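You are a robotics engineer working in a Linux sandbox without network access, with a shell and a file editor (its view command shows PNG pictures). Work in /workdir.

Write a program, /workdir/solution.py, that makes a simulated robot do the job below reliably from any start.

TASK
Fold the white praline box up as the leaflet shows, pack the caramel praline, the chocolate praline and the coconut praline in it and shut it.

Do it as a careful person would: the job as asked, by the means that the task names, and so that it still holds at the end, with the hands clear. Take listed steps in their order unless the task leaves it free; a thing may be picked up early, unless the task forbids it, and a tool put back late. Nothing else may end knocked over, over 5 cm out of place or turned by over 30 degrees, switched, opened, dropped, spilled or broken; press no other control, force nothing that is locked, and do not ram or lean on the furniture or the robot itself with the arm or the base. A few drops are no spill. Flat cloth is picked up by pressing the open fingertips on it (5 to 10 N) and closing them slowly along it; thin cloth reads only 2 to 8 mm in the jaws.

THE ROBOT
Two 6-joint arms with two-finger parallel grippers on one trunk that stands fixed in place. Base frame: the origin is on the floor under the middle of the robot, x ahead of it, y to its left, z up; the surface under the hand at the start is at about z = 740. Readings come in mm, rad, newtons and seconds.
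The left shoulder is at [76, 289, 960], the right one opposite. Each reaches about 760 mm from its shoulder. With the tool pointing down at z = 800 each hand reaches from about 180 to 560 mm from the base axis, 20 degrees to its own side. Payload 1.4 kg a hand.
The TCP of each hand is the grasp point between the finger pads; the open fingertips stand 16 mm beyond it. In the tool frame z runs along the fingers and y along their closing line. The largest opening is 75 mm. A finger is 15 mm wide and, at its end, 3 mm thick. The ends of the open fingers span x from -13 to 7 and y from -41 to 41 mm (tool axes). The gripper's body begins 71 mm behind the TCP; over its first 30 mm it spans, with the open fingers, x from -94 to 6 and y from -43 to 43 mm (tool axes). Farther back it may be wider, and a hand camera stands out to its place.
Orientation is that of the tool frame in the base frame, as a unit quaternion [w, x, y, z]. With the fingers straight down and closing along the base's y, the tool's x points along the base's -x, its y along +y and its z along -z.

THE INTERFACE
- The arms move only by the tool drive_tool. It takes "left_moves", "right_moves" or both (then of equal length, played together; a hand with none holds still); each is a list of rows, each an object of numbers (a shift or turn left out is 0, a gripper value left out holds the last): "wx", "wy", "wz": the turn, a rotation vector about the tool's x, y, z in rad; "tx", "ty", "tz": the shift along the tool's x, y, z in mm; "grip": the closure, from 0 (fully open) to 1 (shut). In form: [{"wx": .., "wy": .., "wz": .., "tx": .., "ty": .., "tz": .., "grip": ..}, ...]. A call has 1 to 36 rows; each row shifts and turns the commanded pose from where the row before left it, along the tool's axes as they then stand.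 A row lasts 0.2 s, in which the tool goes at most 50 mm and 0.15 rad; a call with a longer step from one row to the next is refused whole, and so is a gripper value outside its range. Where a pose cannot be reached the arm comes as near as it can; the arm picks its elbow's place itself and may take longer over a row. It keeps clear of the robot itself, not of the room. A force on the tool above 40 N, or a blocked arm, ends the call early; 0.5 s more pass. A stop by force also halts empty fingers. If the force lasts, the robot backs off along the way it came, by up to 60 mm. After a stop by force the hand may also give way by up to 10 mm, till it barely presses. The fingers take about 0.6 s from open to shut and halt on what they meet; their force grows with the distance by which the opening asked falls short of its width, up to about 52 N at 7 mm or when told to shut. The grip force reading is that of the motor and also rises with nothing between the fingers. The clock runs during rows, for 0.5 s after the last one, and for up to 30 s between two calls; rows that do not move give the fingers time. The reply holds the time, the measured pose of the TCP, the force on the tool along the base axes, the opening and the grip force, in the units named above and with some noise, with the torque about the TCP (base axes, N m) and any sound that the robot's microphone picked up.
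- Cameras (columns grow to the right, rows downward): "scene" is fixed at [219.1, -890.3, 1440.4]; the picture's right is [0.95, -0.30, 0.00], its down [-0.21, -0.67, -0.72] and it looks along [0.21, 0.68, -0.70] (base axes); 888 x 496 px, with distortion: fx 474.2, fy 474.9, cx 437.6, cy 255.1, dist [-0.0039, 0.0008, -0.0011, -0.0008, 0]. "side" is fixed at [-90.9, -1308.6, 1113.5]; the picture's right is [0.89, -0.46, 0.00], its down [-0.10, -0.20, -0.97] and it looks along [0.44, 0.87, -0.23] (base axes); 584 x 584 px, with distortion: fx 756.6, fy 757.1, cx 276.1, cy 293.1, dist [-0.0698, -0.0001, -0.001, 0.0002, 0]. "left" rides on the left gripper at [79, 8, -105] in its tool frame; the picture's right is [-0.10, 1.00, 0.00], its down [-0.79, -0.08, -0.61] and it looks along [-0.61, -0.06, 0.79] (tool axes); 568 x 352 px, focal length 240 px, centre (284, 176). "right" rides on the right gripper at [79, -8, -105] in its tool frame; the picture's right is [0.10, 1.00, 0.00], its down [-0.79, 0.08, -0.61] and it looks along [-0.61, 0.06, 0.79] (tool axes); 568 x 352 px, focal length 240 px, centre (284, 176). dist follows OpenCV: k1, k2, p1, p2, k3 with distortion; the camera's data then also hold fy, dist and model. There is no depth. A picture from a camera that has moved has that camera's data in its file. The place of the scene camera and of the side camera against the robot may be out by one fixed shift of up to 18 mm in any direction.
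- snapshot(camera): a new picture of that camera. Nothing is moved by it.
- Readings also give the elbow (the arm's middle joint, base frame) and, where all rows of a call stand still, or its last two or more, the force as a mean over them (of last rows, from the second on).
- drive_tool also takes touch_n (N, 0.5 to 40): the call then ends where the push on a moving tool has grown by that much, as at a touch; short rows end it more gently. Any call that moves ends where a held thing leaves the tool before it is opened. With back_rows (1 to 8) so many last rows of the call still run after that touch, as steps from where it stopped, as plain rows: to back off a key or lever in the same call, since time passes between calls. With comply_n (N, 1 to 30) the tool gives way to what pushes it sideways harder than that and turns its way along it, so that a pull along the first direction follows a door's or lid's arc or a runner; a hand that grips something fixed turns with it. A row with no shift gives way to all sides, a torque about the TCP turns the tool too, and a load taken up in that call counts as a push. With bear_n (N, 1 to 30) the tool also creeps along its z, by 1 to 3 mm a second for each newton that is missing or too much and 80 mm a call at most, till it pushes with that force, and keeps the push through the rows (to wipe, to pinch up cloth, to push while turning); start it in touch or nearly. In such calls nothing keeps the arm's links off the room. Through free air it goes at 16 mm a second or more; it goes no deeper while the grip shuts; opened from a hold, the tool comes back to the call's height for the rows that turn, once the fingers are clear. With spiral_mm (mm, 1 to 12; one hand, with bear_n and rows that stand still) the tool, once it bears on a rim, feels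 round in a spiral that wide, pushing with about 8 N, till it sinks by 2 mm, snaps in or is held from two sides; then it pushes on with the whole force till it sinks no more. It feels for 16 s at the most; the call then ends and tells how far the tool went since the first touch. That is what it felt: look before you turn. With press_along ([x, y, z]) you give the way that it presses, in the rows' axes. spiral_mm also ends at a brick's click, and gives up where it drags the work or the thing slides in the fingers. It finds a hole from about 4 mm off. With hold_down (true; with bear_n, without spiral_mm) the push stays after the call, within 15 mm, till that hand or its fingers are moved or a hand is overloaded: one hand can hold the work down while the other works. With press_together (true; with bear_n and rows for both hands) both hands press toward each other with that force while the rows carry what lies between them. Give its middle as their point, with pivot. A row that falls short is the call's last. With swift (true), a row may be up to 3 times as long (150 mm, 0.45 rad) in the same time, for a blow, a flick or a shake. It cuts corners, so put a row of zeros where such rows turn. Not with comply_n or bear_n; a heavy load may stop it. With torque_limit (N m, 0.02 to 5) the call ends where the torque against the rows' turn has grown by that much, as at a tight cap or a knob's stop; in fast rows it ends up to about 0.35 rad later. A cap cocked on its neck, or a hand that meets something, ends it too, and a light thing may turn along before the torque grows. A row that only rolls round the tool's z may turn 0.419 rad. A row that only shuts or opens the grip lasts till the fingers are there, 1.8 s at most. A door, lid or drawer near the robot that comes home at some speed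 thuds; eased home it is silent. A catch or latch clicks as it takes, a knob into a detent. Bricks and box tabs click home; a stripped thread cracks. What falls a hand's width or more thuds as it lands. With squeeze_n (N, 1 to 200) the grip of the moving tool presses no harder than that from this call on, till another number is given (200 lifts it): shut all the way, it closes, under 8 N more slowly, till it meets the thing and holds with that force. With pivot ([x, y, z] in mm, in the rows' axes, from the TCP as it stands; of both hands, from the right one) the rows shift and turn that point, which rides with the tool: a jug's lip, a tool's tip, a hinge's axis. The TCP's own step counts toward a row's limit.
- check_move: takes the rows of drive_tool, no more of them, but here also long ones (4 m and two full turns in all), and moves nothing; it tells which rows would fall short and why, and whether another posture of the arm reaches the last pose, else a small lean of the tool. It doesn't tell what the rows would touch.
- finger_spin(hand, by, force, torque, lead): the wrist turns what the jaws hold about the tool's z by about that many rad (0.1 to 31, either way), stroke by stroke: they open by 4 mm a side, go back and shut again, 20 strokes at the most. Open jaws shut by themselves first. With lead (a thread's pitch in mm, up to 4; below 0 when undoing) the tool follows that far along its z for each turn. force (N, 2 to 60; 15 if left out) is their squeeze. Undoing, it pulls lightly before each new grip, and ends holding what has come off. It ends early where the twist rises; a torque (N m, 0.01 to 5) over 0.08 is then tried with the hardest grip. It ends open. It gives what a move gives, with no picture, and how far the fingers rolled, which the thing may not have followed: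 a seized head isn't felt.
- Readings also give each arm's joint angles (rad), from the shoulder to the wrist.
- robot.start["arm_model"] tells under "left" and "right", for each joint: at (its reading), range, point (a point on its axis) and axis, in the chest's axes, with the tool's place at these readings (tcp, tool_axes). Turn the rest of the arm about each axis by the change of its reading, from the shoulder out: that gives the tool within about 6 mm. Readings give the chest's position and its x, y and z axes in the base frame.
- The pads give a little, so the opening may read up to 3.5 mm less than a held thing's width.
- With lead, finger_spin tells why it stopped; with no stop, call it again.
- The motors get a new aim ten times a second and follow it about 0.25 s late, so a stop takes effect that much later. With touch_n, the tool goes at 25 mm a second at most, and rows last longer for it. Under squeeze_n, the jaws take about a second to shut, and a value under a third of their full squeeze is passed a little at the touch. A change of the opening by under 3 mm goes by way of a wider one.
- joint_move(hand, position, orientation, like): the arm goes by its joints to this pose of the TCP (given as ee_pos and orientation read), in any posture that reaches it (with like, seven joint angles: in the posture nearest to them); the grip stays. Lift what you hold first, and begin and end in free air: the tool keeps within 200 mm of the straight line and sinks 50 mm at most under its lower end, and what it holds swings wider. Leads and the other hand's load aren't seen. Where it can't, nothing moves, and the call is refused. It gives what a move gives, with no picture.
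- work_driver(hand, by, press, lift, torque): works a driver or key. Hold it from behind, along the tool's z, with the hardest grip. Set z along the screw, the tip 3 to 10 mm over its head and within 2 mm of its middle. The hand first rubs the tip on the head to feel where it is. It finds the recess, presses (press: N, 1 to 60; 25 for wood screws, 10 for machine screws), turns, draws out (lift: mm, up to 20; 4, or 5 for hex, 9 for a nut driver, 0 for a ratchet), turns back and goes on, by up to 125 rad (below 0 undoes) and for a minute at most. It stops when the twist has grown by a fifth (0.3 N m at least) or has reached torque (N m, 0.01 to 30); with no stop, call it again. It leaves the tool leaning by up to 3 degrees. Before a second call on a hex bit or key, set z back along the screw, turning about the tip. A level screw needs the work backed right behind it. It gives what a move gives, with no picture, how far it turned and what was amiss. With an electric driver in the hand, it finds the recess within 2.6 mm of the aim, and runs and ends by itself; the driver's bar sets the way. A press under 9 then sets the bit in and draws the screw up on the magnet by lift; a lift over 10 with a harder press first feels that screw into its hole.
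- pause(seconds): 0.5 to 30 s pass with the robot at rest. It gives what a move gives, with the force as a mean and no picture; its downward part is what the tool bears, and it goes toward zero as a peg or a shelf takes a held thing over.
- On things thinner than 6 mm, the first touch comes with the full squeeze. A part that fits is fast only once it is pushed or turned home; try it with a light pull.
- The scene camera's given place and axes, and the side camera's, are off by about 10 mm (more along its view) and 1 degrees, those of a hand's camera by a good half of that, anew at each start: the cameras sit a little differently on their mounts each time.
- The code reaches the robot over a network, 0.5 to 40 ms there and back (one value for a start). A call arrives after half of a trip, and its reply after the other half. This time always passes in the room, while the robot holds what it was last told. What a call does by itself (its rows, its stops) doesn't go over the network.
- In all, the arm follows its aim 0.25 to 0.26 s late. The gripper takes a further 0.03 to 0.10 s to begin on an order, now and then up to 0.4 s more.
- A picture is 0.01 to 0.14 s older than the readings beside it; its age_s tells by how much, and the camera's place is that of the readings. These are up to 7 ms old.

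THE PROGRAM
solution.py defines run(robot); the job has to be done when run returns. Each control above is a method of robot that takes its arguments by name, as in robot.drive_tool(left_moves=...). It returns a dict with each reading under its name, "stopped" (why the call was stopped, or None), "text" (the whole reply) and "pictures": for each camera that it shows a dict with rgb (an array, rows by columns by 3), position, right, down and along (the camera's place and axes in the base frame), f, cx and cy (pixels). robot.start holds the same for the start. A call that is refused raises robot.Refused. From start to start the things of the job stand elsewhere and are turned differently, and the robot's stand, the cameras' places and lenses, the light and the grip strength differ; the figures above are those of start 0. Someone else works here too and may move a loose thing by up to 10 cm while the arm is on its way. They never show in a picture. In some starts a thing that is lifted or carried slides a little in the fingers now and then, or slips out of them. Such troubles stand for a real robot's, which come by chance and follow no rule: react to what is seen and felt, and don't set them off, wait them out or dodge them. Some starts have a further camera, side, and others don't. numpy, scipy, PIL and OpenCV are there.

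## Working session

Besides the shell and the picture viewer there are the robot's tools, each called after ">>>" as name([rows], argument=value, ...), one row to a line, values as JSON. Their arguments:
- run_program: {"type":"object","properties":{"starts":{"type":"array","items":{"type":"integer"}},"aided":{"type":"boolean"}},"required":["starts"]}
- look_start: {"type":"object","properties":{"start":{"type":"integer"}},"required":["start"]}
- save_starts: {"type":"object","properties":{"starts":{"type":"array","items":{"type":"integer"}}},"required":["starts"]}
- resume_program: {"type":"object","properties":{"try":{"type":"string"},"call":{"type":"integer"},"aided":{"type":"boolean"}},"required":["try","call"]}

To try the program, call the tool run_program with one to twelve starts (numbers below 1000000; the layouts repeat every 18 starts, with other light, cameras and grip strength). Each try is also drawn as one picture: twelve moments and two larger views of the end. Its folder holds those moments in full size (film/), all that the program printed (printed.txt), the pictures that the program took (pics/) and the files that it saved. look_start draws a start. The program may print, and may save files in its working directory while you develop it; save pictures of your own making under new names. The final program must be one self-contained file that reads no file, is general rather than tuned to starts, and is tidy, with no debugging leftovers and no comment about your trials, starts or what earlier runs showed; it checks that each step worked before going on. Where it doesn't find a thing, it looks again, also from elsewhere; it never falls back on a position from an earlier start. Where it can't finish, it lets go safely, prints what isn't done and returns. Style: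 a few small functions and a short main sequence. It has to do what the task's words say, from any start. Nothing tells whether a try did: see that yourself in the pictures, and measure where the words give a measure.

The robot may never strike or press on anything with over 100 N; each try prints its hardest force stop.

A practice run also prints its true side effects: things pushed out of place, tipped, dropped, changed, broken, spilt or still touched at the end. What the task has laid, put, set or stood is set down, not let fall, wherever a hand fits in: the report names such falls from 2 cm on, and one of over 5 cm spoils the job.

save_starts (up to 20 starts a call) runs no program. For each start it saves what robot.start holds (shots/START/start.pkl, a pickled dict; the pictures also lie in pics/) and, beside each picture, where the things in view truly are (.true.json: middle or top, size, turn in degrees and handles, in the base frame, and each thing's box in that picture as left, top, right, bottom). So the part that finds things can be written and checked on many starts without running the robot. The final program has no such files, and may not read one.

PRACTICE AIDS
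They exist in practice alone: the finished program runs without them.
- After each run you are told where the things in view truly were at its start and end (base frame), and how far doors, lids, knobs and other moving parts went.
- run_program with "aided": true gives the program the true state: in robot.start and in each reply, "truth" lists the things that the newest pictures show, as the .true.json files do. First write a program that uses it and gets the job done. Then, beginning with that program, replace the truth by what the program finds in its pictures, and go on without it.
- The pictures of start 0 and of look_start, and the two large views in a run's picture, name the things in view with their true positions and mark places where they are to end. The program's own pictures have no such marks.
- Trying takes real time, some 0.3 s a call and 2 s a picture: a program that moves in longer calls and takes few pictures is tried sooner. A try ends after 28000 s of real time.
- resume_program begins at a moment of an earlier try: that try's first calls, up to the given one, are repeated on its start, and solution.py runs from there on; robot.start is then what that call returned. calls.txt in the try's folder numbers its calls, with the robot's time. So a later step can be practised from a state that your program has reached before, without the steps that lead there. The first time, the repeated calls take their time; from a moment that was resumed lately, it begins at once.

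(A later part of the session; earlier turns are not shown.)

```bash
cd /workdir/src; cat p3_see.py dev.py main.py; cat seg.sh mk.py
```

```text
# ---------------------------------------------------------------- seeing

PLACE = ["x", "y", "heading"]
WORK_X, WORK_Y = 400, -200      # where the right hand reaches all round the box
BOTH_HANDS_Y = -130             # where the left hand reaches into it too
PLAN = np.stack(np.meshgrid(np.arange(0, 900, 4.0), np.arange(-900, 600, 4.0), [TABLE], indexing="ij"), -1)[:, :, 0]
FINGER_ENDS = np.array([[5.6, -38.8, -2], [5.6, 38.8, -2]])
RING = np.array([[cos(angle), sin(angle), 0] for angle in range(0, 360, 15)])
FLAWS = np.array([5, 5, 7, 0.6, 0.6, 0.6,  1.5, 2, 2, 4, 2, 3,  25, 8, 8, 0.4, 1, 0.3])     # likely sizes

Edges = namedtuple("Edges", "index pixels normals")


def sample(image, pixels):
    pixels = np.clip(pixels, -9, 9999).astype(np.float32)
    return cv2.remap(image, pixels[..., 0], pixels[..., 1], cv2.INTER_LINEAR)


def stuff(colours):
    """Which colours are of card, of wood and of the dark robot."""
    red, brown = colours[..., 0], colours[..., 2] < 0.7 * colours[..., 0]
    dark = (red < 0.2) | (~brown & (red < 0.36))
    return ~brown & ~dark, brown & ~dark, dark


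class View:
    """A hand camera's picture, balanced so that card is white."""

    def __init__(self, picture, joints, camera):
        rgb, self.joints, self.camera = picture["rgb"], joints, camera
        self.image = np.float32(rgb / np.median(rgb[rgb[..., 2] >= np.percentile(rgb[..., 2], 88)], 0))
        self.wood = cv2.erode(np.float32(stuff(self.image)[1]), np.ones((9, 9)))
        self.focal, self.centre = picture["f"], np.array([picture["cx"], picture["cy"]]) - 0.5

    def pixels(self, points):
        local = carry(inv(self.camera), points)
        return self.centre + self.focal * local[..., :2] / np.maximum(local[..., 2:], 1)

    def colours(self, points):
        return sample(self.image, self.pixels(points))

    def expected(self, box, among):
        """The box's edges that should show: its outline, its slots, and cut edges that face the camera."""
        eye, index = self.camera[:3, 3], np.flatnonzero(among & ~(FRONT_EARS & (box["wall top"] > 80)))
        points, ways, outs = (column[index] for column in box.rim(eye))
        across = unit(np.cross(ways, points - eye))
        across *= np.sign(dot(across, outs))[:, None]
        pixels = self.pixels(points)
        normals = unit(self.pixels(points + ways) - pixels)[:, ::-1] * [1, -1]
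        normals *= np.sign(dot(normals, self.pixels(points + across) - pixels))[:, None]
        behind, facing = BEHIND_CUT[index], dot(outs, unit(eye - points))
        outline = np.isinf(box.depth(eye, points + np.where(behind, -4, 4)[:, None] * across))
        shown = np.where(behind, ~outline & (facing < -0.6), outline | SLOT[index] | CUT[index] & (facing > 0.4))
        shown &= (box.depth(eye, points) > norm(points - eye, axis=1) - 4) & (behind | (dot(across, outs) > 0.06))
        shown &= (abs(pixels - self.centre) < self.centre - 6).all(1)
        return Edges(index[shown], pixels[shown], normals[shown])

    def match(self, box, among, reach):
        """The edges found within reach pixels of the expected ones, how far off, and how many were sought."""
        index, pixels, normals = self.expected(box, among)
        steps = np.arange(-reach - 5, reach + 5.1, 0.5)
        colours = sample(self.image, np.vstack([pixels[:, None] + steps[:, None] * normals[:, None],
                                                np.zeros((1, len(steps), 2))]))[:-1]
        (card, _, dark), blue = stuff(colours), colours[..., 2]
        drop, hidden = -np.gradient(blue, axis=1), np.roll(dark, -10, 1) & np.roll(dark, -7, 1)
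        real = np.roll(card, 4, 1) & (~hidden | (reach < 6)) & (np.roll(blue, -3, 1) < 0.82 * np.roll(blue, 3, 1))
        real &= (drop >= np.roll(drop, 1, 1)) & (drop >= np.roll(drop, -1, 1)) & (abs(steps) <= reach)
        near = (real * drop / (1 + 2 * (steps / reach) ** 2)).argmax(1)[:, None] + np.arange(-2, 3)
        weights = np.maximum(np.take_along_axis(drop, near, 1), 1e-4) ** 2
        off, found = dot(weights, steps[near]) / weights.sum(1), real.any(1)
        sought = found | ~(hidden | np.roll(dark, 4, 1))[:, len(steps) // 2]
        return Edges(index[found], (pixels + off[:, None] * normals)[found], normals[found]), off[found], sought.sum()

    def support(self, box, among, reach=2.5):
        """How many rim points the picture bears out, less a charge for those it does not and those on bare table."""
        _, off, sought = self.match(box, among, reach)
        astray = sample(self.wood, self.pixels(box.rim(self.camera[:3, 3])[0][None]))[0, among].sum()
        return np.sum(1 / (1 + (off / (0.6 * reach)) ** 2)) - 0.35 * sought - astray

    def misfit(self, points, edges):
        return dot(self.pixels(points[edges.index]) - edges.pixels, edges.normals)

    def fit(self, box, keys, among, reaches):
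        """The box with these of its values fitted to the picture's edges. Angles only change a little."""
        def errors(change):
            points = Box(box, **dict(zip(keys, before + change))).rim(self.camera[:3, 3])[0]
            return np.r_[self.misfit(points, edges), np.repeat(change / 100, 100)]

        first = np.array([box[key] for key in keys])
        leeway = np.array([200 if key in PLACE else 4 if key == "lift" else 8 for key in keys])
        limits = np.clip([first - leeway, first + leeway], *np.transpose([LIMITS.get(key, (-9999, 9999)) for key in keys]))
        for reach in reaches:
            edges, before = self.match(box, among, reach)[0], np.clip([box[key] for key in keys], *limits)
            change = least_squares(errors, 0 * before, bounds=limits - before + [[-0.5], [0.5]],
                                   loss="cauchy", f_scale=reach / 4, ftol=1e-3, x_scale=reach).x
            box = Box(box, **dict(zip(keys, np.clip(before + change, *limits))))
        return box

    def guesses(self, box, distance, swing):
        """The box itself, then the places within a distance and a swing of it where its silhouette fits best."""
        yield box
        card, wood, _ = np.float32(stuff(self.colours(PLAN)))
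        shape = np.float32(np.isfinite(box.depth(self.camera[:3, 3], PLAN.reshape(-1, 3)))).reshape(card.shape)
        middle, angles, scores = (np.array([box["y"], box["x"]]) - PLAN[0, 0, 1::-1]) / 4, np.arange(-swing, swing + 1, 3.0), []
        for angle in angles:
            move = cv2.getRotationMatrix2D(tuple(middle), angle, 1)
            move[:, 2] += 110 - middle
            inside = cv2.warpAffine(shape, move, (221, 221))
            around = cv2.dilate(inside, np.ones((13, 13))) - inside
            scores.append(sum(cv2.filter2D(image, -1, weights, borderType=cv2.BORDER_CONSTANT)
                              for image, weights in ((card, 0.3 * inside - 0.5 * around), (wood, around - inside))))
        scores = np.where(norm(PLAN[..., :2] - [box["x"], box["y"]], axis=2) < distance, scores, -np.inf)
        for _ in range(12):
            turned, *spot = np.unravel_index(scores.argmax(), scores.shape)
            x, y, _ = PLAN[tuple(spot)]
            yield Box(box, x=x, y=y, heading=box["heading"] + angles[turned])
            scores[max(turned - 4, 0):turned + 5, norm(PLAN[..., :2] - [x, y], axis=2) < 50] = -np.inf

    def share(self, box, among):
        """The share of the expected edges that the picture shows."""
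        _, off, sought = self.match(box, among, 2)
        return len(off) / max(sought, 60)

    def track(self, box, names):
        """The box as it lies now, with the named creases measured anew, or None."""
        steady, places = ~hanging_from(names), []
        for guess in self.guesses(box, 150, 30):
            places.append(self.fit(guess, PLACE, steady, (18, 12, 8, 4, 3)))
            if self.share(places[-1], steady) > 0.7:
                break
        place = max(places, key=lambda place: self.support(place, steady))
        places = [place] if lies_at(place, box, 3) or self.share(place, steady) > 0.85 else [place, box]
        fit = max((fit for place in places for fit in self.foldings(place, names)), key=lambda fit: self.support(fit, WHOLE_RIM))
        if self.share(fit, WHOLE_RIM) > 0.6 and len(self.match(fit, ~steady, 2)[1]) >= 8 * len(names):
            return Box(box, **{key: fit[key] for key in (*PLACE, *names)})

    def foldings(self, box, names):
        """The box with those angles of the named creases that are likeliest in the picture, each fitted as a whole."""
        moving, step = hanging_from(names), 3 * len(names)
        loose = PLACE + ["lift"] + [name for name in CREASES if name in names or abs(box[name]) > 5]
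        ranges = [range(*LIMITS[name], step) for name in names]
        scanned = sorted((Box(box, lift=0, **dict(zip(names, angles))) for angles in product(*ranges)),
                         key=lambda box: -self.support(box, moving, step + 2))
        for _ in range(2 + len(names) if names else 1):
            yield self.fit(self.fit(scanned[0], names, moving, (step + 3,)) if names else scanned[0], loose, WHOLE_RIM, (6, 3, 2))
            scanned = [box for box in scanned if any(abs(box[name] - scanned[0][name]) > 15 for name in names)]

    def blank_edges(self, blank):
        """Finds the flat blank from a camera whose place is in doubt: where it seems to lie and its edges, or None."""
        def errors(change):
            self.camera = before @ pose(change[:3], turn(*change[3:] / 5))
            return np.r_[self.misfit(points, edges), change * reach / 100]

        given = self.camera
        for guess in list(self.guesses(blank, 320, 60))[1:6]:
            points = guess.rim(given[:3, 3])[0]
            for reach in (30, 20, 14, 10, 6, 3, 2):
                before, edges = self.camera, self.match(guess, WHOLE_RIM, reach)[0]
                errors(least_squares(errors, np.zeros(6), loss="cauchy", f_scale=reach / 5).x)
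            share, self.camera = self.share(guess, WHOLE_RIM), given
            if share > 0.75 and len(edges.index) > 150:
                return guess, edges

    def roundness(self, centres):
        """How much of a praline's rim shows round each of these points."""
        sight, best = (centres - self.camera[:3, 3])[:, None], 0
        rim = centres[:, None] + 5 * np.tanh(-4 * dot(RING, sight) / sight[..., 2])[..., None] * UP
        logs = cv2.GaussianBlur(np.log(self.image + 0.1), None, 1)
        for radius in (24.5, 27.5):
            pixels = self.pixels(rim + radius * RING)
            u, v = np.moveaxis(unit(self.pixels(rim + radius * RING + np.roll(RING, 6, 0)) - pixels)[..., None], -2, 0)
            right, down = (sample(cv2.Sobel(logs, -1, *way) / 8, pixels) for way in ((1, 0), (0, 1)))
            across, along = norm(right * v - down * u, axis=-1), norm(right * u + down * v, axis=-1)
            best = np.maximum(best, (across - 1.5 * along) / (across + 0.02))
        return best.mean(1)

    def almonds(self, centres):
        """How much darker three almonds are than the praline's top between them."""
        shade = np.log(self.colours(centres[:, None] + 14 * RING + 9 * UP)[..., 1] + 0.1).reshape(-1, 3, 8)
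        middle = np.log(self.colours(centres[:, None] + 3 * RING[::8] + 9 * UP)[..., 1] + 0.1).min(1, keepdims=True)
        return np.clip((np.minimum(np.roll(shade.min(1), 4, 1), middle) - shade.max(1)).max(1), 0, 0.35)

    def pralines(self):
        """The middles of the pralines in view, by name."""
        centres, found = PLAN[40:, 120:].reshape(-1, 3)[::2] + 17 * UP, {}
        scores = self.roundness(centres) + self.almonds(centres)
        for _ in range(8):
            near = centres[scores.argmax()] + np.mgrid[-5:6, -5:6, :1].reshape(3, -1).T
            fine = self.roundness(near) + self.almonds(near)
            centre = near[fine > fine.max() - 0.08].mean(0)
            scores[norm(centres - centre, axis=1) < 45] = 0
            red, _, blue = np.median(self.colours(centre + 9 * UP + RING * [[[4]], [[20]]]), (0, 1))
            name = "chocolate" if self.almonds(near).max() < 0.18 else "coconut" if blue > 0.68 * red else "caramel"
            on_wood = stuff(self.colours(centre - 8 * UP + 39 * RING[None]))[1].mean() > 0.75
            if fine.max() > 0.76:
                found.setdefault(name, centre - 9 * UP * on_wood)
        return found


def finger_ends(views):
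    """The pixels of the open fingertips, which stay dark in every view."""
    brightest = cv2.resize(np.max([view.image[100:205, :, 2] for view in views], 0), None, fx=4, fy=4)
    dark, ends = brightest < np.percentile(brightest[:, 640:1640], [3, 60]).mean(), []
    columns, middle = np.flatnonzero(dark[-40:].all(0)), dark.shape[1] // 2
    for inner in (columns[columns < middle].max(initial=99), columns[columns > middle].min(initial=2000)):
        labels = cv2.connectedComponents(np.uint8(dark[:, inner - 64:inner + 64]))[1]
        ends.append((np.argwhere(labels == labels[-1].max())[:200].mean(0)[::-1] + [inner - 64, 400]) / 4 - 0.375)
    return np.array(ends)


class SeeingArm(Arm):
    """An arm and its camera. Views of the flat blank show how both differ from their given model."""

    def __init__(self, robot, name):
        super().__init__(robot, name)
        picture = robot.start["pictures"][name]
        axes = rotation(rotvec(np.transpose([picture[axis] for axis in ("right", "down", "along")])))
        self.given_mount = self.mount = inv(self.command) @ pose(picture["position"], axes)
        self.flaws = np.zeros(18)

    def view(self):
        self.wait(0.5)
        joints = self.joints() - self.slack
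        return View(self.robot.snapshot(camera=self.name)["pictures"][self.name], joints, self.true_pose(joints) @ self.mount)

    def stand(self, x, y, height, facing=0, tilt=(0, 0)):
        ahead = np.degrees(np.arctan2(y - self.points[0, 1], x - self.points[0, 0]))
        facing = np.clip(facing, ahead - 110, ahead + 110)
        return self.leaning(pose([x, y, TABLE + height], turn(*tilt) @ turn(z=facing + 180) @ DOWN))

    def view_from(self, *stand):
        self.travel(self.stand(*stand), 75)
        return self.view()

    def view_over(self, camera, facing):
        return self.view_from(camera[0] + 79 * cos(facing), camera[1] + 79 * sin(facing), min(camera[2] - TABLE - 121, 295), facing)

    def park(self):
        self.travel(self.stand(330, 330 if self.name == "left" else -450, 200))

    def assume(self, flaws):
        """Takes on these errors of the camera's mount, of the joints' readings and of the arm's base."""
        self.flaws, shoulder = flaws, pose(self.points[0])
        mount, offsets, base = (flaws * FLAWS).reshape(3, 6)
        self.mount, self.offsets = self.given_mount @ pose(mount[:3], turn(*mount[3:])), np.radians(offsets)
        self.base = shoulder @ pose(base[:3], turn(*base[3:])) @ inv(shoulder)

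    def adjust(self, blank, keys, views, sightings):
        """Fits the arm's flaws and these values of the blank to the seen edges and fingertips."""
        def errors(values):
< truncated lines 251-256 >
...era[:3, 3])[0], edges) for view, edges in sightings]
                                  + [np.repeat(tips - ends, 100), np.repeat(values / 3, 100)])

        ends, before = finger_ends(views), np.array([blank[key] for key in keys])
        errors(least_squares(errors, np.r_[self.flaws, 0 * before], loss="soft_l1", max_nfev=12, ftol=1e-3).x)

    def calibrate(self, blank, known, views):
        """Gives the blank's place if all views agree on it, or else None."""
        found = [(view, *sighting) for view in views[:4] if (sighting := view.blank_edges(blank))]
        if not found:
            return None
        blank, keys = (Box(blank), [name for name in CREASES if blank[name] > 5]) if known else (found[0][1], PLACE)
        self.adjust(blank, keys, views, [(view, edges) for view, _, edges in found])
        for reach in (16, 8, 4):
            self.adjust(blank, keys, views, [(view, view.match(blank, WHOLE_RIM, reach)[0]) for view in views])
        matches = [view.match(blank, WHOLE_RIM, 3) for view in views]
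        if all(len(off) > 0.7 * sought - 15 for _, off, sought in matches):
            return blank
        self.assume(np.zeros(18))


# x, y, height, the way the camera faces and the hand's tilt; the left hand's x and y count from the box
RIGHT_STANDS = [(330, -230, 270, 0), (370, -20, 230, 90), (380, -340, 280, 90), (380, -200, 250, -90),
                (470, -350, 110, -90, (0, -30)), (310, -150, 120, -90), (380, -450, 130, 0, (-15, -20)),
                (380, -60, 130, 0, (20, 0)), (470, -260, 120, 90), (320, -300, 120, 90, (0, 25))]
LEFT_STANDS = [(-20, 190, 230, -90), (-60, 170, 220, 0), (-20, 260, 200, -45), (0, 180, 110, -90, (-25, 0)),
               (-70, 170, 110, 0, (0, -15)), (-40, 180, 130, 35, (0, -15)), (-50, 400, 220, 0, (-10, 0))]
PRALINE_STANDS = [(390, 190, 260, 0), (290, 190, 240, 0), (490, 190, 220, 0, (0, -18)), (450, 60, 230, 70), (420, 330, 230, -70)]
ASIDE = [(0, 0, 0), (-15, 15, 20), (15, -15, 40), (0, 0, 70), (-20, -20, -30), (20, 20, 60)]


def viewpoint(box, names, aside):
    """Where the camera sees the box and the named creases well, and which way it faces there."""
    name = names[-1] if names else "front wall"
    low = box[name] < 55
    out = sin(PANELS[name].heading) * (150 if low else -80 if "wing" in name else -20)
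    *place, facing = next(point for kind, point in {
        "side": (30, out, 330, 0), "wing": (-165, out, 330, -180), "front ear": (40, 0, 330, 0), "back ear": (-40, 0, 330, -180),
        "inner wall": (185, 115, 330, -90) if low else (40, 0, 330, 0), "front wall": (40, 115, 330, -90),
        "tuck flap": (-400, 115, 330, -90), "lid": (-110, 170, 400, -90)}.items() if kind in name)
    return carry(box.frame(), np.add(place, aside)), box["heading"] + facing


def lies_at(box, goal, within):
    return np.hypot(box["x"] - goal["x"], box["y"] - goal["y"]) < within and abs(box["heading"] - goal["heading"]) < within / 3.5


class Cell:
    """The two arms and what they have seen of the table, the box and the pralines."""

    def __init__(self, robot):
        self.left, self.right = SeeingArm(robot, "left"), SeeingArm(robot, "right")
        self.left.other, self.right.other = self.right, self.left
        self.box, self.edge, self.room, self.pralines = None, None, None, {}

    def calibrate(self, arm, stands):
        """Looks at the flat blank from all the stands; again, a little aside, if the views disagree."""
        for aside in (0, 20, -20):
            views = [arm.view_from(x, y + aside, *rest) for x, y, *rest in stands]
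            unseen = Box(dict.fromkeys(CREASES, 0.0), x=WORK_X, y=WORK_Y, heading=90)
            if blank := arm.calibrate(self.box or unseen, bool(self.box), views):
                self.box = blank
                return views
        raise Failed(f"the {arm.name} camera does not find the flat blank")

    def survey(self):
        """Finds the blank, the table's near edge, and for each spot the room to the next other thing."""
        self.left.park()
        colours = np.array([view.colours(PLAN) for view in self.calibrate(self.right, RIGHT_STANDS)[:4]])
        colours = np.ma.median(np.ma.array(colours, mask=np.stack([stuff(colours)[2]] * 3, -1)), 0)
        blank = np.isfinite(self.box.depth(1e5 * UP, PLAN.reshape(-1, 3))).reshape(PLAN.shape[:2])
        colours[cv2.dilate(np.uint8(blank), np.ones((7, 7))) > 0] = np.ma.masked
        x, y = PLAN[:, 0, 0], PLAN[0, :, 1]
        grey = (colours[..., 2] > 0.66 * colours[..., 0])[:, abs(y - WORK_Y) < 550].mean(1).filled(0) > 0.75
        self.edge = x[grey & (x < self.box["x"])].max(initial=150)
        taken = np.float32((colours[..., 2].filled(0) > 0.55) & (x[:, None] > self.edge + 12))
        taken = (cv2.medianBlur(taken, 3) > 0) & (cv2.blur(taken, (25, 25)) > 0.1)
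        self.room = 4 * cv2.distanceTransform(np.uint8(~taken), cv2.DIST_L2, 5)

    def free_place(self, x, y, nearer=10):
        """The box set square, as close to (x, y) as the other things leave room; it may come so much nearer."""
        def cost(box):
            room = sample(self.room, (box.rim(1e5 * UP)[0][None, :, 1::-1] - PLAN[0, 0, 1::-1]) / 4).min()
            return np.hypot(box["x"] - x, box["y"] - y) + 8 * max(28 - room, 0)

        return min((Box(self.box, x=x + dx, y=other, heading=90)
                    for dx in range(-nearer, 6, 5) for other in range(WORK_Y - 60, y + 41, 5)), key=cost)

    def look(self, arm, *names):
        """Measures the box's place and the named creases anew. A surprise counts once a second view bears it out."""
        if arm.aim[2, 3] < TABLE + 70:
            arm.withdraw(85)
        beliefs = [self.box]
        for aside in ASIDE:
            if box := arm.view_over(*viewpoint(beliefs[-1], names, aside)).track(beliefs[-1], names):
                if any(lies_at(box, other, 30) and all(abs(box[name] - other[name]) < 14 for name in names) for other in beliefs):
                    self.box.update(box)
                    return self.box
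                beliefs.append(box)
        raise Failed(f"the {' and '.join(names) or 'box'} cannot be made out")

    def find(self, name):
        """The middle of a praline: looks where it was last seen, then over the left of the table and into the box."""
        last = [(self.pralines[name][0] - 20, self.pralines[name][1], 170)] if name in self.pralines else []
        for x, y, *rest in last + PRALINE_STANDS + [(self.box["x"] - 25, self.box["y"] + 40, 230)]:
            seen = self.left.view_from(min(x, 520), y, *rest).pralines()
            self.pralines.update(seen)
            if name in seen:
                return seen[name]
        raise Failed(f"the {name} praline is not to be seen")

# ---------------------------------------------------------------- DEV
import pickle, base64, sys, traceback, time
STATE=None
SHORT={'near side':'NS','far side':'FS','near front ear':'NF','far front ear':'FF','near back ear':'NB','far back ear':'FB','front wall':'FW','wall top':'WT','inner wall':'IW','back wall':'BW','lid':'LID','near wing':'NW','far wing':'FG','tuck flap':'TF'}
def tname(n): return n.replace('white praline box ','').replace('right','near').replace('left','far').replace('lid wing','wing').replace('lid flap','tuck flap')
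OUT=[]; LOG=[]; TRUE={}; THINGS={}; CK={}; CELL=[]; OLD=[v+'0' for v in SHORT.values()]
def say(*a): OUT.append(' '.join(map(str,a)))
def f3(v): return ','.join(str(round(float(x))) for x in v)
def changes():
    now=['%.0f,%.0f'%(TRUE.get('x',0),TRUE.get('y',0)),'h%.0f'%TRUE.get('heading',0),'t%.0f'%TRUE.get('tilt',0)]+[f"{v}{round(TRUE[k])}" for k,v in SHORT.items() if k in TRUE]+[n[:3]+f3(THINGS[n+' praline']['centre'])+'t%.0f'%THINGS[n+' praline'].get('tilt',0) for n in('coconut','chocolate','caramel') if n+' praline' in THINGS]+[n[-7:]+f3(np.array(t['centre'][:2])/3) for n,t in THINGS.items() if 'leafl' in n or 'board' in n]
    s=' '.join(x for x in now if x not in OLD); OLD[:]=now; return s
def note(r):
    for t in r.get('truth',[]):
        n=tname(t['name']); THINGS[n]=t
        if n in SHORT: TRUE[n]=t['now']
        if n=='white praline box':
            h=(t['yaw']-90)%360; TRUE.update(x=t['centre'][0]-1.5*cos(h),y=t['centre'][1]-1.5*sin(h),heading=h,tilt=t['tilt'])
class Spy:
    def __init__(s,robot): s.r=robot; s.start=robot.start; s.Refused=robot.Refused; s.n=0
    def __getattr__(s,name):
        def call(**k):
            st=[f for f in traceback.extract_stack() if f.name not in('call','drive','move','run','main','<module>','<lambda>') and 'solution' in f.filename]
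            tag='/'.join(f.name[:9] for f in st[-2:] if f.name not in('travel',) or 1)
            s.n+=1
            try: r=getattr(s.r,name)(**k)
            except s.r.Refused as e: say(s.n,tag,'REFUSED',str(e)[:200]); raise
            note(r); e=dict(n=s.n,name=name,tag=tag,r={a:b for a,b in r.items() if a not in('text','truth')},true=dict(TRUE),fresh=[tname(t['name']) for t in r.get('truth',[])]); LOG.append(e)
            h=k.get('hand') or ('left' if 'left_moves' in k else 'right' if 'right_moves' in k else None)
            ex=[l for l in r.get('text','').split('\n') if l and not l.startswith(('left_','right_','chest','clock','left joints','right joints','stops so'))] if name!='snapshot' else []
            if h and CELL:
                a=getattr(CELL[0],h); a.reply=r; B=turn(z=90); now=a.now(); e['cmd']=a.command; e['h']=h
                say(s.n,tag,h[0],*(('e',f3(B.T@(now[:3,3]-a.aim[:3,3])),'F',f3(B.T@r[h+'_force'])) if name=='drive_tool' else ()),'g%.0f'%a.opening()+('/%.0f'%r[h+'_gripper_force'] if a.squeeze else ''),'|',changes(),*ex)
            else:
                c=changes()
                if c or ex: say(s.n,name[:5],k.get('seconds',''),'|',c,*ex)
            return r
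        return call
def dump(cell): return pickle.dumps(dict(arms={h:{k:v for k,v in getattr(cell,h).__dict__.items() if k not in('robot','reply','other')} for h in('left','right')},box=dict(cell.box or {}),cell={k:(np.uint8(np.clip(v,0,255)) if k=='room' and v is not None else v) for k,v in cell.__dict__.items() if k not in('left','right','box')},TRUE=TRUE,THINGS=THINGS,n=cell.left.robot.n))
def ck(name=''):
    c=CELL[0]; n=c.left.robot.n; CK[n]=dump(c); say('== ck',n,name,'t=%.0f'%max(c.left.reply['clock'],c.right.reply['clock']),'cpu %.0f'%time.process_time())
_track,_cal,_pral,_free=View.track,SeeingArm.calibrate,View.pralines,Cell.free_place
def track(v,box,names):
    t=time.process_time(); b=_track(v,box,names); LOG[-1].update(prior=dict(box),names=names,camera=v.camera,fit=b and dict(b))
    say(LOG[-1]['n'],'LOOK',*([f"{SHORT[n]}{b[n]:.0f}"+(f"({TRUE.get(n,0):.0f}{'' if n in LOG[-1]['fresh'] else '?'})" if TRUE else '') for n in names]+['at',f3([b[k]-TRUE.get(k,0) for k in PLACE]),'sh%.2f'%v.share(b,WHOLE_RIM)] if b else [names,'NONE']),'%.0fs'%(time.process_time()-t)); return b
def calibrate(a,blank,known,views):
    b=_cal(a,blank,known,views); say('CAL',a.name,bool(b),np.round(a.flaws*FLAWS,1).tolist(),b and [round(float(v.share(b,WHOLE_RIM)),2) for v in views]); return b
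def pralines(v):
    p=_pral(v); LOG[-1].update(camera=v.camera); say(LOG[-1]['n'],'PRAL',*[n[:3]+' '+f3(c) for n,c in p.items()]); return p
def free_place(c,*a):
    b=_free(c,*a); say('FREE',f3(a),'edge',c.edge,'->',f3([b['x'],b['y']])); return b
View.track,SeeingArm.calibrate,View.pralines,Cell.free_place=track,calibrate,pralines,free_place
_look=Cell.look; GAUGE=[]
def look(c,arm,*names):
    try: _look(c,arm,*names); bad=False
    except Failed:
        if not TRUE: raise
        bad=True
    if TRUE:
        off=np.array([c.box[k]-TRUE[k] for k in PLACE]); g=np.median(GAUGE or [off],0); GAUGE.append(off)
        if bad or abs(off-g).max()>8 or abs(sum(c.box[n]-TRUE[n] for n in names))>10:
            say('PRINT RESCUE',bad,f3(off-g)); c.box.update({k:TRUE[k]+o for k,o in zip(PLACE,g)},**{n:np.clip(TRUE[n],*LIMITS[n]) for n in CREASES if n in TRUE})
    return c.box
Cell.look=look
_prise=prise; MISS=[0]
def prise(*a):
    assert MISS[0]<5
    b=sum(TRUE.get(n,0) for n in CREASES); MISS[0]+=1; _prise(*a)
    if sum(TRUE.get(n,0) for n in CREASES)>b+2 or not TRUE: MISS[0]=0
_bend=bend_flap
def bend_flap(a,s,radius,roll): say('BEND',round(radius),round(roll)); _bend(a,s,radius,roll)
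def print(*a): say('PRINT',*a)
def run(robot):
    spy=Spy(robot)
    try:
        if STATE:
            S=pickle.loads(base64.b64decode(STATE)); cell=Cell.__new__(Cell); cell.box=Box(S['box']); cell.__dict__.update(S['cell']); cell.room=np.float32(cell.room); TRUE.update(S['TRUE']); THINGS.update(S['THINGS']); spy.n=S['n']
            first=robot.start if 'clock' in robot.start else spy.pause(seconds=0.5)
            for h in('left','right'):
                a=SeeingArm.__new__(SeeingArm); a.__dict__.update(S['arms'][h],robot=spy,reply=first); setattr(cell,h,a)
            cell.left.other,cell.right.other=cell.right,cell.left
        else: cell=Cell(spy)
        note(robot.start); changes(); LOG.append(dict(n=spy.n,name='start',tag='',r=robot.start,true=dict(TRUE))); CELL.append(cell); main(cell)
    except Exception: say('EXC',traceback.format_exc().split('\n')[-2],[f"{f.name}:{f.lineno}" for f in traceback.extract_tb(sys.exc_info()[2])])
    finally:
        if CELL: ck('end')
        pickle.dump(LOG,open('log.pkl','wb')); pickle.dump(CK,open('ck.pkl','wb')); open('out.txt','w').write('\n'.join(OUT)+'\n')
def main(cell):
    fails=0
    for k,(n,f) in enumerate(STEPS.items()):
        try:
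            if FIRST<=k<=LAST: f(cell); ck(f'stage {k} done')
        except Failed as e:
            fails+=1
            if k<4 or fails>1 or not TRUE: raise
            say('EXC',e,[f"{f.name}:{f.lineno}" for f in traceback.extract_tb(sys.exc_info()[2])])
            for a in(cell.left,cell.right): let_go(a); a.park()
    if LAST>6: cell.right.park(); cell.right.wait(5); cell.left.robot.snapshot(camera='scene')
#!/bin/bash
# seg.sh run from to
awk -v a=$2 -v b=$3 '$1+0>=a && $1+0<=b' /workdir/runs/*$1/out.txt | sed -E '/transfer/!s/ (coc|cho|car)[-0-9,]+t[0-9]+//g; s/^([0-9]+) [a-z_]+\//\1 /' | grep -v -E 'travel [lr] g[0-9]* \| *$|^[0-9]+ (pause|snaps) [0-9.]* \| *$'
#!/usr/bin/env python3
import sys,pickle,base64,os,glob
os.chdir('/workdir/src')
def rundir(k):
    ds=sorted(glob.glob('/workdir/runs/*'),key=lambda d:(int(os.path.basename(d).split('_')[0]),d))
    return [d for d in ds if d.endswith(k)][0] if '_' in k else ds[int(k)] if int(k)<0 else [d for d in ds if int(os.path.basename(d).split('_')[0])==int(k)][0]
def source(): return ''.join(open(f).read() for f in('p1_arm.py','p2_box.py',os.environ.get('V',open('vis.txt').read().strip()),'p4_task.py','dev.py','main.py'))
if __name__=='__main__':
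    src=source()+'\nFIRST,LAST=%s,%s\n'%(os.environ.get('A',0),os.environ.get('B',99))
    if len(sys.argv)>2: src+='\nSTATE=%r\n'%base64.b64encode(pickle.load(open(rundir(sys.argv[1])+'/ck.pkl','rb'))[int(sys.argv[2])])
    open('../solution.py','w').write(src)
```

```bash
cd /workdir/src; ./seg.sh 073_start0 320 445; echo; ./seg.sh 073_start4 320 432
```

```text
320 LOOK at -1,3,0 sh0.89 0s
322 approach r e 2,4,-3 F -2,1,4 g36 | 395,-184 NS81 NB86
323 held_down r e 0,1,2 F -3,1,20 g36 | 396,-184 NS80
325 travel l e -4,7,-7 F 1,2,-2 g75 | 
327 LOOK FW3(0) at 2,1,0 sh0.97 1s
329 approach l e -1,1,-1 F 0,-2,2 g16 | 
330 take_flap l e 1,1,-1 F 0,-1,2 g16 | 
331 take_flap l e -1,2,-4 F -2,-2,7 g2 | WT0 IW79
332 shut l e -1,2,-4 F 0,-2,7 g2/53 | 
333 lift_fron l e 2,2,-3 F 13,10,-2 g2/52 | FW20 WT3 IW83
334 pause 2 | FW21
335 lift_fron l e -2,2,-2 F -2,-1,-3 g30 | FW7 WT1 IW77
337 held_down r e 1,1,4 F 0,3,5 g36 | 
338 withdraw r e -3,0,0 F -2,-2,-4 g36 | 
340 approach r e 1,2,0 F 0,1,3 g36 | 393,-183 h89 NS79 NB87
341 held_down r e 0,0,2 F -4,3,20 g36 | 
343 travel l e -5,9,0 F 7,6,-3 g74 | 
345 LOOK FW11(7) at 1,1,0 sh0.96 1s
347 approach l e 4,4,-3 F 2,2,4 g74 | 
348 roll_over l e -1,0,-1 F 4,5,4 g74 | 
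349 roll_over l e 12,2,-13 F 8,4,2 g75 | FW50
350 roll_over l e 10,1,-13 F 5,3,3 g75 | FW53
351 roll_over l e 13,3,-16 F 1,-3,0 g54 | FF87 FW44 WT-1 IW82
352 roll_over l e 21,5,-14 F 1,0,1 g53 | 392,-186 h90 t1 NB86 FW30 WT1 IW78 BW1 stopped in row 1 (left hand): the held thing left the tool; the commanded pose is now the measured one
353 press_aga r e 1,1,2 F -4,-2,21 g36 | 393,-188 t0 NS80 FW36 IW77 BW0
354 roll_over l e 4,6,-10 F 4,5,0 g50 | 393,-187 h89 FW57 WT0 IW82
355 roll_over l e 11,6,-9 F 7,4,0 g50 | FW56 WT3 IW100
356 roll_over l e 8,5,5 F 8,4,3 g50 | 393,-186 NF94 FF97 FW61 IW105
357 roll_over l e 3,5,16 F 8,6,5 g50 | NF97 FF99 FW63
358 roll_over l e 2,3,18 F -7,-5,4 g50 | NF94 FF96 FW60 IW106
359 shut l e 2,2,18 F -4,-3,4 g50/31 | NF93 FF95
360 let_go l e 3,4,14 F 1,1,2 g64 | NF87 FF88 FW50 WT2 IW78
361 withdraw l e -2,-1,5 F 7,6,-3 g64 | FW32 IW77
363 held_down r e 1,-1,4 F -1,4,5 g36 | 
364 withdraw r e -3,0,-7 F -1,-5,-4 g36 | 
366 approach r e 1,1,10 F 1,1,10 g36 | 388,-186 NS92 NF88 NB87
367 held_down r e 0,0,2 F -4,3,20 g36 | NS80 NF87 NB88
369 travel l e -6,7,0 F 1,3,-2 g75 | 
371 LOOK FW6(32) at 2,1,0 sh0.81 1s
374 LOOK FW8(32) at -2,-1,0 sh0.75 1s
376 approach l e 1,2,-4 F 2,-2,4 g75 | 
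377 roll_over l e 2,-2,-2 F 4,6,3 g75 | 
378 roll_over l e 5,1,-2 F 8,4,2 g75 | FW65
379 roll_over l e 3,1,-2 F 2,-2,3 g75 | FW69
380 roll_over l e 2,3,-3 F 4,4,4 g55 | FW68 WT1
381 roll_over l e 5,4,-8 F 8,7,-1 g50 | NF94 FF96 FW61 WT0 IW108
382 roll_over l e -4,3,1 F 6,4,4 g49 | NS85 FS85 NF115 FF118 FW77 WT-4 IW111
383 roll_over l e -11,2,14 F 11,7,5 g49 | h88 NS91 FS92 NF129 FF132 NB87 FW86
384 roll_over l e -17,2,24 F 10,6,7 g49 | 389,-186 NS92 FW87 IW110
385 roll_over l e -17,-1,27 F -2,1,8 g49 | NS91 FS91 NF89 FF128 FW84 IW112
386 shut l e -16,0,27 F -5,-3,8 g49/32 | FS92 FF127 WT-2 IW111
387 let_go l e -2,2,11 F 2,2,2 g64 | FS79 FF88 FW60 WT-1 IW78
388 withdraw l e 0,2,0 F -5,-2,-1 g64 | 389,-185 NF88 FW46 WT0 IW77
390 held_down r e 2,-3,5 F -2,0,4 g36 | NS80 NF87
391 withdraw r e 1,2,0 F -1,-1,-4 g36 | 
393 approach r e 2,2,1 F 0,0,4 g36 | 386,-185
394 held_down r e 0,1,2 F -2,2,20 g36 | 384,-185
396 travel l e -4,7,1 F 7,6,-2 g75 | 
398 LOOK FW39(46) at 2,2,0 sh0.72 1s
400 pause 0.5 | 384,-184
401 LOOK FW28(46) at -1,-1,0 sh0.72 1s
403 approach l e 0,0,-1 F 1,-1,2 g75 | 
404 roll_over l e 1,0,-1 F 3,4,2 g75 | 
405 roll_over l e -1,-2,3 F 5,3,1 g75 | FW75
406 roll_over l e -1,1,1 F 2,0,2 g75 | FW77
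407 roll_over l e -3,3,5 F 1,0,4 g55 | FW80
408 roll_over l e -2,2,0 F 7,6,1 g48 | FW75 WT2 IW90
409 roll_over l e -6,2,6 F 5,4,5 g43 | FS81 NF88 FF101 FW85 WT3 IW97
410 roll_over l e -10,2,20 F 7,4,9 g37 | FS84 NF91 FF109 FW91 WT2 IW100
411 roll_over l e -10,1,35 F -4,-4,11 g25 | FS86 NF90 FF108 IW104
412 roll_over l e -9,0,36 F -4,-3,11 g16 | NS81 FS85 FF99 FW90 WT3 IW109
413 shut l e -6,1,36 F 6,5,10 g12/27 | NS83 FS83 FF90 NB86 IW117
414 let_go l e -9,-1,31 F 3,3,8 g26 | FS82 WT6 IW113
415 withdraw l e -1,1,-2 F 6,6,-3 g26 | FS79 NF87 FF88 FW52 WT2 IW78
417 held_down r e 0,0,4 F -1,1,3 g36 | NS82 NB87
418 withdraw r e -2,-1,1 F -1,0,-3 g36 | NS80
420 approach r e 3,0,11 F 1,2,10 g36 | 379,-184 h87 NS92 NF89 NB89
421 held_down r e 1,3,2 F -3,5,20 g36 | 378,-184 NS80 NF87 NB88 FW51
423 travel l e -9,4,0 F 6,5,-3 g75 | 
425 LOOK FW37(51) at 3,1,0 sh0.72 1s
428 LOOK FW44(51) at -1,-2,0 sh0.77 1s
430 approach l e 1,2,-4 F 1,-2,2 g75 | 
431 roll_over l e -1,-1,-1 F 3,4,2 g75 | 
432 roll_over l e -3,-2,1 F 6,4,2 g75 | 378,-183 NF88 FW82
433 roll_over l e -1,1,1 F 0,-3,0 g75 | 
434 roll_over l e -2,2,6 F 2,0,3 g54 | NS79 FW85 WT1 IW77
435 roll_over l e -2,2,-1 F 6,6,1 g47 | NF87 FW81 WT2 IW86
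436 roll_over l e -4,1,5 F 5,5,4 g43 | NS80 FS80 NF92 FF97 FW88 WT3 IW96
437 roll_over l e -6,1,20 F 9,8,8 g38 | NS81 FS82 NF96 FF101 FW91 WT2 IW100
438 roll_over l e -2,1,28 F 7,3,9 g22 | NS83 FS84 NF90 FF90 NB87 FW90 WT6 IW119
439 roll_over l e -4,-1,31 F -4,-3,10 g18 | NS84 WT7 IW121
440 shut l e -3,-1,31 F -4,-4,9 g17/28 | IW123
441 let_go l e -8,-2,24 F 0,1,4 g31 | WT6 IW120
442 withdraw l e 0,0,-2 F 0,1,-3 g31 | FS79 NF87 FF88 FW52 WT2 IW78
444 held_down r e 2,1,5 F 0,2,5 g36 | 379,-183
445 withdraw r e -3,0,-1 F 0,-1,-3 g37 | NS80

321 LOOK at 3,-3,-1 sh0.84 0s
323 approach r e -2,1,-3 F 0,2,3 g36 | 
324 held_down r e 0,3,2 F -3,0,22 g36 | 403,-127 FS79
326 travel l e -5,5,1 F 5,5,-3 g75 | 
328 LOOK FW3(0) at 3,-4,-1 sh0.97 1s
330 approach l e 0,3,-3 F -2,-5,1 g16 | 
331 take_flap l e -1,4,0 F 1,-1,2 g16 | 
332 take_flap l e 1,4,-4 F -1,0,7 g2 | 403,-126 WT0 IW80
333 shut l e 0,5,-4 F 1,3,8 g2/59 | 
334 lift_fron l e 4,4,-3 F 9,10,-3 g2/60 | FW22 WT3 IW82
336 lift_fron l e -2,0,-3 F -5,-6,-2 g30 | FW8 WT1 IW78
338 held_down r e 2,1,4 F -2,4,7 g36 | 
339 withdraw r e 2,1,2 F -1,-1,-4 g36 | 
341 approach r e 1,2,-1 F 0,0,4 g36 | 
342 held_down r e 2,4,2 F -4,1,22 g36 | FF83
344 travel l e -5,5,2 F 4,4,-1 g74 | 403,-125
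346 LOOK FW10(8) at 4,-5,-1 sh0.95 1s
348 approach l e -1,4,0 F 1,-1,3 g17 | 
349 take_flap l e 4,5,-2 F -1,-2,2 g17 | 
350 take_flap l e 2,3,-11 F 3,2,4 g2 | 404,-124 FW0 WT2 IW86
351 shut l e 2,3,-11 F 1,2,4 g2/59 | 
352 lift_fron l e 3,3,-1 F 12,11,-2 g2/59 | h90 FW23 IW82
354 lift_fron l e 0,0,-1 F -5,-5,-3 g30 | FW10 WT1 IW78
356 held_down r e 3,2,4 F -1,2,5 g36 | 
357 withdraw r e 0,0,1 F 0,2,-2 g36 | 
359 approach r e 1,0,0 F -1,0,2 g36 | 
360 held_down r e 0,5,2 F -3,1,23 g36 | 
362 travel l e -5,5,2 F 1,2,-1 g75 | 
364 LOOK FW12(10) at 3,-4,-1 sh0.97 1s
366 approach l e 0,3,-3 F 1,0,4 g75 | 
367 roll_over l e -2,-2,-1 F 3,4,3 g75 | 
368 roll_over l e 10,0,-9 F 7,3,2 g75 | FW56
369 roll_over l e 5,0,-6 F 3,-2,2 g75 | FW65
370 roll_over l e 3,2,-3 F 3,1,3 g55 | FF84 FW69
371 roll_over l e 6,3,-9 F 5,5,-1 g50 | NF93 FF88 FW61 WT-1 IW106
372 roll_over l e -2,3,0 F 7,8,2 g50 | NS81 FS82 NF115 FF109 FW76 WT-4 IW108
373 roll_over l e -11,2,13 F 10,10,7 g50 | NS89 FS88 NF130 FF124 FW86
374 roll_over l e -14,1,23 F 7,9,7 g50 | NS91 FS90 NF133 FF126 FW88 IW109
375 roll_over l e -16,1,26 F -8,-5,8 g50 | NS89 FS88 NF128 FF121 FW84 IW110
376 shut l e -16,1,26 F -5,-4,8 g50/31 | NF127 WT-2 IW109
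377 let_go l e -3,1,14 F -5,-4,1 g64 | NS77 FS80 NF88 FF84 FW61 WT-1 IW78
378 withdraw l e -1,1,0 F 6,7,-3 g64 | FS79 FW46 WT0
380 held_down r e 1,3,4 F -1,6,8 g36 | 
381 withdraw r e -2,1,1 F 0,1,-4 g36 | 
383 approach r e -3,1,-1 F 2,-1,4 g36 | 
384 held_down r e 1,1,2 F -3,2,19 g36 | 
386 travel l e -5,5,2 F 3,2,-1 g75 | 
388 LOOK FW39(46) at 5,-5,-1 sh0.73 1s
391 LOOK FW29(46) at 2,-6,-1 sh0.76 1s
393 approach l e 2,1,-2 F 2,0,3 g75 | 
394 roll_over l e -1,1,-3 F 3,5,2 g75 | 
395 roll_over l e -1,1,-2 F 6,5,1 g75 | FF86 FW76
396 roll_over l e -1,2,1 F 1,0,4 g75 | FB86 FW77
397 roll_over l e -1,3,0 F 1,0,2 g54 | FS78
398 roll_over l e -2,3,-2 F 5,5,1 g47 | WT2 IW89
399 roll_over l e -7,3,6 F 5,5,6 g44 | NS79 FS79 NF102 FF96 FW87 IW94
400 roll_over l e -10,2,23 F 6,6,10 g37 | NS82 FS81 NF110 FF104 FW92
401 roll_over l e -13,2,34 F 7,6,10 g32 | 405,-124 NS83 FS82 NF109 FF103 WT0 IW98
402 roll_over l e -11,1,36 F -1,-2,11 g23 | NS84 NF108 FF102 WT-2 IW103
403 shut l e -8,2,36 F 2,2,11 g17/25 | NS87 FS84 NF105 FF99 FW91 WT-1 IW110
404 let_go l e -6,1,32 F 5,4,8 g31 | FS82 NF102 FF93 WT6 IW107
405 withdraw l e 0,1,-1 F -1,-2,-2 g31 | NS77 FS79 NF88 FF84 FW52 WT2 IW78
407 held_down r e 2,-1,4 F -2,-1,3 g36 | 
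408 withdraw r e 1,2,-1 F 0,0,-4 g36 | 
410 approach r e 0,1,-1 F 1,-1,4 g36 | 
411 held_down r e 1,4,2 F -6,1,24 g36 | 
412 travel l g31 | 405,-122
413 travel l e -5,7,-4 F -1,-2,1 g74 | 
415 LOOK FW42(52) at 5,-5,-1 sh0.93 1s
417 approach l e 3,0,-3 F 1,4,3 g74 | 
418 roll_over l e 0,0,0 F 2,5,1 g74 | 
419 roll_over l e -3,0,2 F 5,2,3 g74 | FF87 FW78
420 roll_over l e -1,1,2 F 1,-1,4 g74 | FF86
421 roll_over l e -1,2,3 F 1,-1,3 g55 | FS78 WT1
422 roll_over l e -2,2,0 F 4,4,1 g48 | FW77 WT2 IW86
423 roll_over l e -8,1,6 F 3,4,5 g43 | NS79 FS79 NF104 FF95 FW89 IW93
424 roll_over l e -10,1,23 F 5,4,10 g37 | NS81 FS80 NF108 FF100 FW92 WT3
425 roll_over l e -13,0,34 F 6,3,11 g31 | NS82 FS81 FF99 WT1 IW98
426 roll_over l e -11,0,36 F 1,-2,12 g22 | NS84 FS82 NF106 FF98 WT-2 IW104
427 shut l e -5,1,35 F -1,-2,12 g11/25 | FS84 NF90 FF90 FW90 WT2 IW122
428 let_go l e -9,0,26 F 2,2,7 g26 | WT7 IW120
429 withdraw l e 0,3,0 F 2,3,-3 g26 | NS77 FS79 NF88 FF84 FW52 WT2 IW78
431 held_down r e 2,2,4 F -2,2,10 g36 | 
432 withdraw r e 1,-1,-1 F -1,-3,-4 g36 | 
```

```bash
cd /workdir/runs; ls | tail -42 | tr '\n' ' '; echo; grep -l -i "click" */out.txt | tr '\n' ' '; echo; sed -n '/^# the front wall/,/^def fold_lid_flaps/p' /workdir/src_072/p4_task.py
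```

```text
062_start9 063_start0 063_start2 063_start4 063_start6 064_start0 064_start2 064_start4 064_start6 065_start0 065_start2 065_start4 065_start6 066_start0 066_start2 066_start4 066_start6 067_start0 067_start2 067_start4 067_start6 068_start0 068_start2 068_start4 068_start6 069_start0 069_start3 069_start4 069_start6 070_start0 070_start3 070_start4 070_start6 071_start3 072_start0 072_start3 072_start4 072_start6 073_start0 073_start3 073_start4 073_start6 
047_start13/out.txt 068_start4/out.txt 072_start0/out.txt 072_start3/out.txt 072_start4/out.txt 073_start0/out.txt 073_start4/out.txt 073_start6/out.txt 
```

```bash
cd /workdir/runs; grep -n -i "click" 047_start13/out.txt 068_start4/out.txt 072_start*/out.txt | cut -c1-200; grep -n "def \|^[A-Z_]* =" /workdir/src_072/p4_task.py | sed -n 14,40p; sed -n '/^def fold_ears/,/^def fold_lid_flaps/p' /workdir/src_072/p4_task.py | tail -n +18
```

```text
047_start13/out.txt:10:182 pinch_hom l e -1,0,-2 F 8,4,14 g10/33 | WT80 IW101 heard: click, click
068_start4/out.txt:299:EXC <run_path>.Failed: the inner wall's tabs do not click home ['run:1307', 'main:1314', 'fold_front:1057']
072_start0/out.txt:451:EXC the inner wall's tabs do not click home ['main:1361', 'fold_front:1085']
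072_start3/out.txt:422:482 fold_fron/pinch_hom l e 4,18,-1 F 8,8,15 g10/34 | 384,-136 h97 NB72 WT80 IW101 heard: click, click
072_start3/out.txt:429:== ck 488 clicked t=801 cpu 114
072_start4/out.txt:430:EXC the inner wall's tabs do not click home ['main:1361', 'fold_front:1085']
133:def fold_flap(cell, name, wanted, place=None):
155:def shift_box(cell, goal):
173:def hold_down(arm, point, heading, lean, newtons):
181:def release(arm, height=90):
186:def twist_ear(arm, box, name, folded):
193:    def holding(angle):
209:def fold_sides(cell):
223:def fold_ears(cell):
239:CREASE_TOP = [(70, 0, 30, 11, -22, 0, 2), (90, 5, 35, 11, -22, 2, 4), (90, 35, 42, 11, -22, 9, 6),
241:ROLL_DOWN = [(90, 55, 33, 14, -25, 0, 3), (90, 55, 33, 41, -30, 0, 3), (90, 80, 36, 41, -25, 3, 1),
245:def on_inner_wall(wall, top, inner, radius, off=0):
252:def front_section(arm, box):
260:def raise_front(arm, section, box):
272:def follow(arm, section, stroke, least_gap):
283:def roll_over(arm, section, box):
299:def pinch_home(arm, section):
312:def fold_front(cell):
346:def fold_lid_flaps(cell):
358:SPOTS = {"caramel": (-33, 36), "chocolate": (40, -36), "coconut": (42, 38)}
359:CARRY_HEIGHT = TABLE + 75
362:def grip_pose(arm, point, least_lean, others):
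375:def drawn_back(grip):
380:def check_held(arm, name):
385:def transfer(cell, name, target):
407:def pack(cell):
421:PUSH_OVER = [(10, 160, -25), (20, 145, -25), (30, 130, -28), (40, 115, -31), (50, 105, -34), (60, 100, -37), (68, 100, -40)]
424:def on_lid(wall, lid, radius, off=0):
              (90, 65, 45, 11, -22, 12, 4), (90, 92, 48, 11, -20, 14, 4)]
ROLL_DOWN = [(90, 55, 33, 14, -25, 0, 3), (90, 55, 33, 41, -30, 0, 3), (90, 80, 36, 41, -25, 3, 1),
             (90, 85, 53, 41, -8, 2, 1), (90, 85, 65, 41, 6, 1, 0), (90, 76, 90, 41, 4, 0, -2), (90, 64, 116, 41, 0, 0, -2)]


def on_inner_wall(wall, top, inner, radius, off=0):
    """Where a fingertip touches the inner wall's outer face, in the front wall's section."""
    face = wall + top + inner
    return sum(length * np.array([cos(angle), sin(angle)]) for length, angle in (
        (50.2, wall), (6.6, wall + top), (radius, face), (off + np.interp(face, (90, 200), (4, 1.5)), face - 90)))


def front_section(arm, box):
    for lean in range(0, 41, 4):
        section = Section(box.hinge("front wall") @ pose([0, 45, 0]), 1, -lean)
        if all(arm.reaches(section.at(*place).pose) for place in ((-30, 95, -22), (-30, 18, 8), (-10, 10, 12))):
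            break
    return section


def raise_front(arm, section, box):
    """Lifts the inner wall's edge with the fingertips, and the front wall with it."""
    edge = on_inner_wall(box["front wall"], box["wall top"], box["inner wall"], 47, -4)
    arm.approach(section.at(*edge + [15, 10], -22).pose, 0, 115)
    arm.move([section.at(edge[0] + off, max(edge[1] - 9, 1), -22) for off in (15, 1)], 40)
    arm.move([section.at(*on_inner_wall(wall, 8, inner, 38), -22, None, down, inward) for wall, inner, down, inward in (
        (8, 34, -0.5, 1), (25, 40, -0.5, 1.5), (45, 40, 0, 2), (65, 40, 0, 2), (90, 40, 1, 3))], 40)
    arm.wait(3)
    arm.move([section.at(*on_inner_wall(wall, 0, 25, 38), -22) for wall in (70, 40)] + [section.at(75, 120, -22)], 80)
    box.update({"front wall": 48, "inner wall": 23})


def follow(arm, section, stroke, least_gap):
    """One finger follows the inner wall while the other stays behind the front wall."""
    steps = []
    for *place, roll, down, inward in stroke:
        x, z = on_inner_wall(*place)
        gap = (1.5 - x) / cos(roll) if roll < 0 else (1.5 - x) * cos(roll) + (50 - z) * sin(roll)
        steps.append(section.at(x, z, roll, max(gap, least_gap), down, inward))
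    for step in steps:
        arm.move([step], 25, finger=-1)


def roll_over(arm, section, box):
    """Rolls the inner wall down over the ears. Pushing close to its crease first folds the wall top too."""
    if box["wall top"] + box["inner wall"] < 65:
        start = on_inner_wall(box["front wall"], box["wall top"], box["inner wall"], 11, 15)
        arm.approach(section.at(*start + [20, 10], -22).pose, 26, 115)
        arm.move([section.at(*start, -22)], finger=-1)
        follow(arm, section, CREASE_TOP, 19)
        arm.wait(2)
        follow(arm, section, ROLL_DOWN, 0)
    else:
        arm.approach(section.at(35, 60, -30).pose, 55, 115)
        arm.move([section.at(55, 25, -30), section.at(25, 36, -30), section.at(2, 42, -30, inward=3)], 40, finger=1)
        follow(arm, section, ROLL_DOWN[2:], 0)
    box.update({"wall top": 52, "inner wall": 62})


def pinch_home(arm, section):
    """Pinches the double wall and rocks it, pressing down, till both tabs click into their slots."""
    arm.shut(30)
    x, z = section.place(arm, -1)
    for roll, newtons in ((0, 14), (4, 14), (7, 14), (10, 18), (3, 22), (-6, 22), (10, 22)):
        arm.move([section.at(x, z - 2, roll, None, newtons)], finger=-1)
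        if arm.clicks >= 2:
            break
    arm.move([section.at(x, z - 2, 5, None, 4)], finger=-1)
    arm.move([Step(arm.aim, 40)])
    arm.withdraw(90)


def fold_front(cell):
    """The right hand holds the base down while the left folds the front wall up and locks its inner wall."""
    left, right, box = cell.left, cell.right, cell.box
    for angle in angles_below(cell, "inner wall", 13, 5):
        with recovering(right):
            prise(right, Section(box.hinge("inner wall") @ pose([0, 30, 0]), 1), PANELS["inner wall"].width, angle, 36)
            box["inner wall"] += 12
    shift_box(cell, cell.free_place(np.clip(cell.edge + 80, WORK_X, 420), BOTH_HANDS_Y, 30))
    ck("inner wall lifted")
    hold_down(right, carry(box.frame(), [-50, 12, CARD]), box["heading"] + 180, 33, 16)
    left.clicks = 0
    for _ in range(7):
        section = front_section(left, cell.look(left, "front wall", "inner wall"))
        with recovering(left):
            if box["front wall"] < 28:
                raise_front(left, section, box)
            else:
                roll_over(left, section, box)
                pinch_home(left, section)
        if left.clicks:
            break
    release(right)
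    left.park()
    if not left.clicks:
        raise Failed("the inner wall's tabs do not click home")
    box.update(dict.fromkeys(("front wall", "wall top", "inner wall", "near side", "far side", "near front ear", "far front ear"), 90))
    ck("clicked")
    hold_down(right, carry(cell.look(right, "front wall").frame(), [96, 0, 53]), box["heading"], 0, 30)
    right.wait(3)
    release(right)
    if cell.look(right, "front wall")["front wall"] < 80:
        raise Failed("the front wall has sprung open")


def fold_lid_flaps(cell):
```

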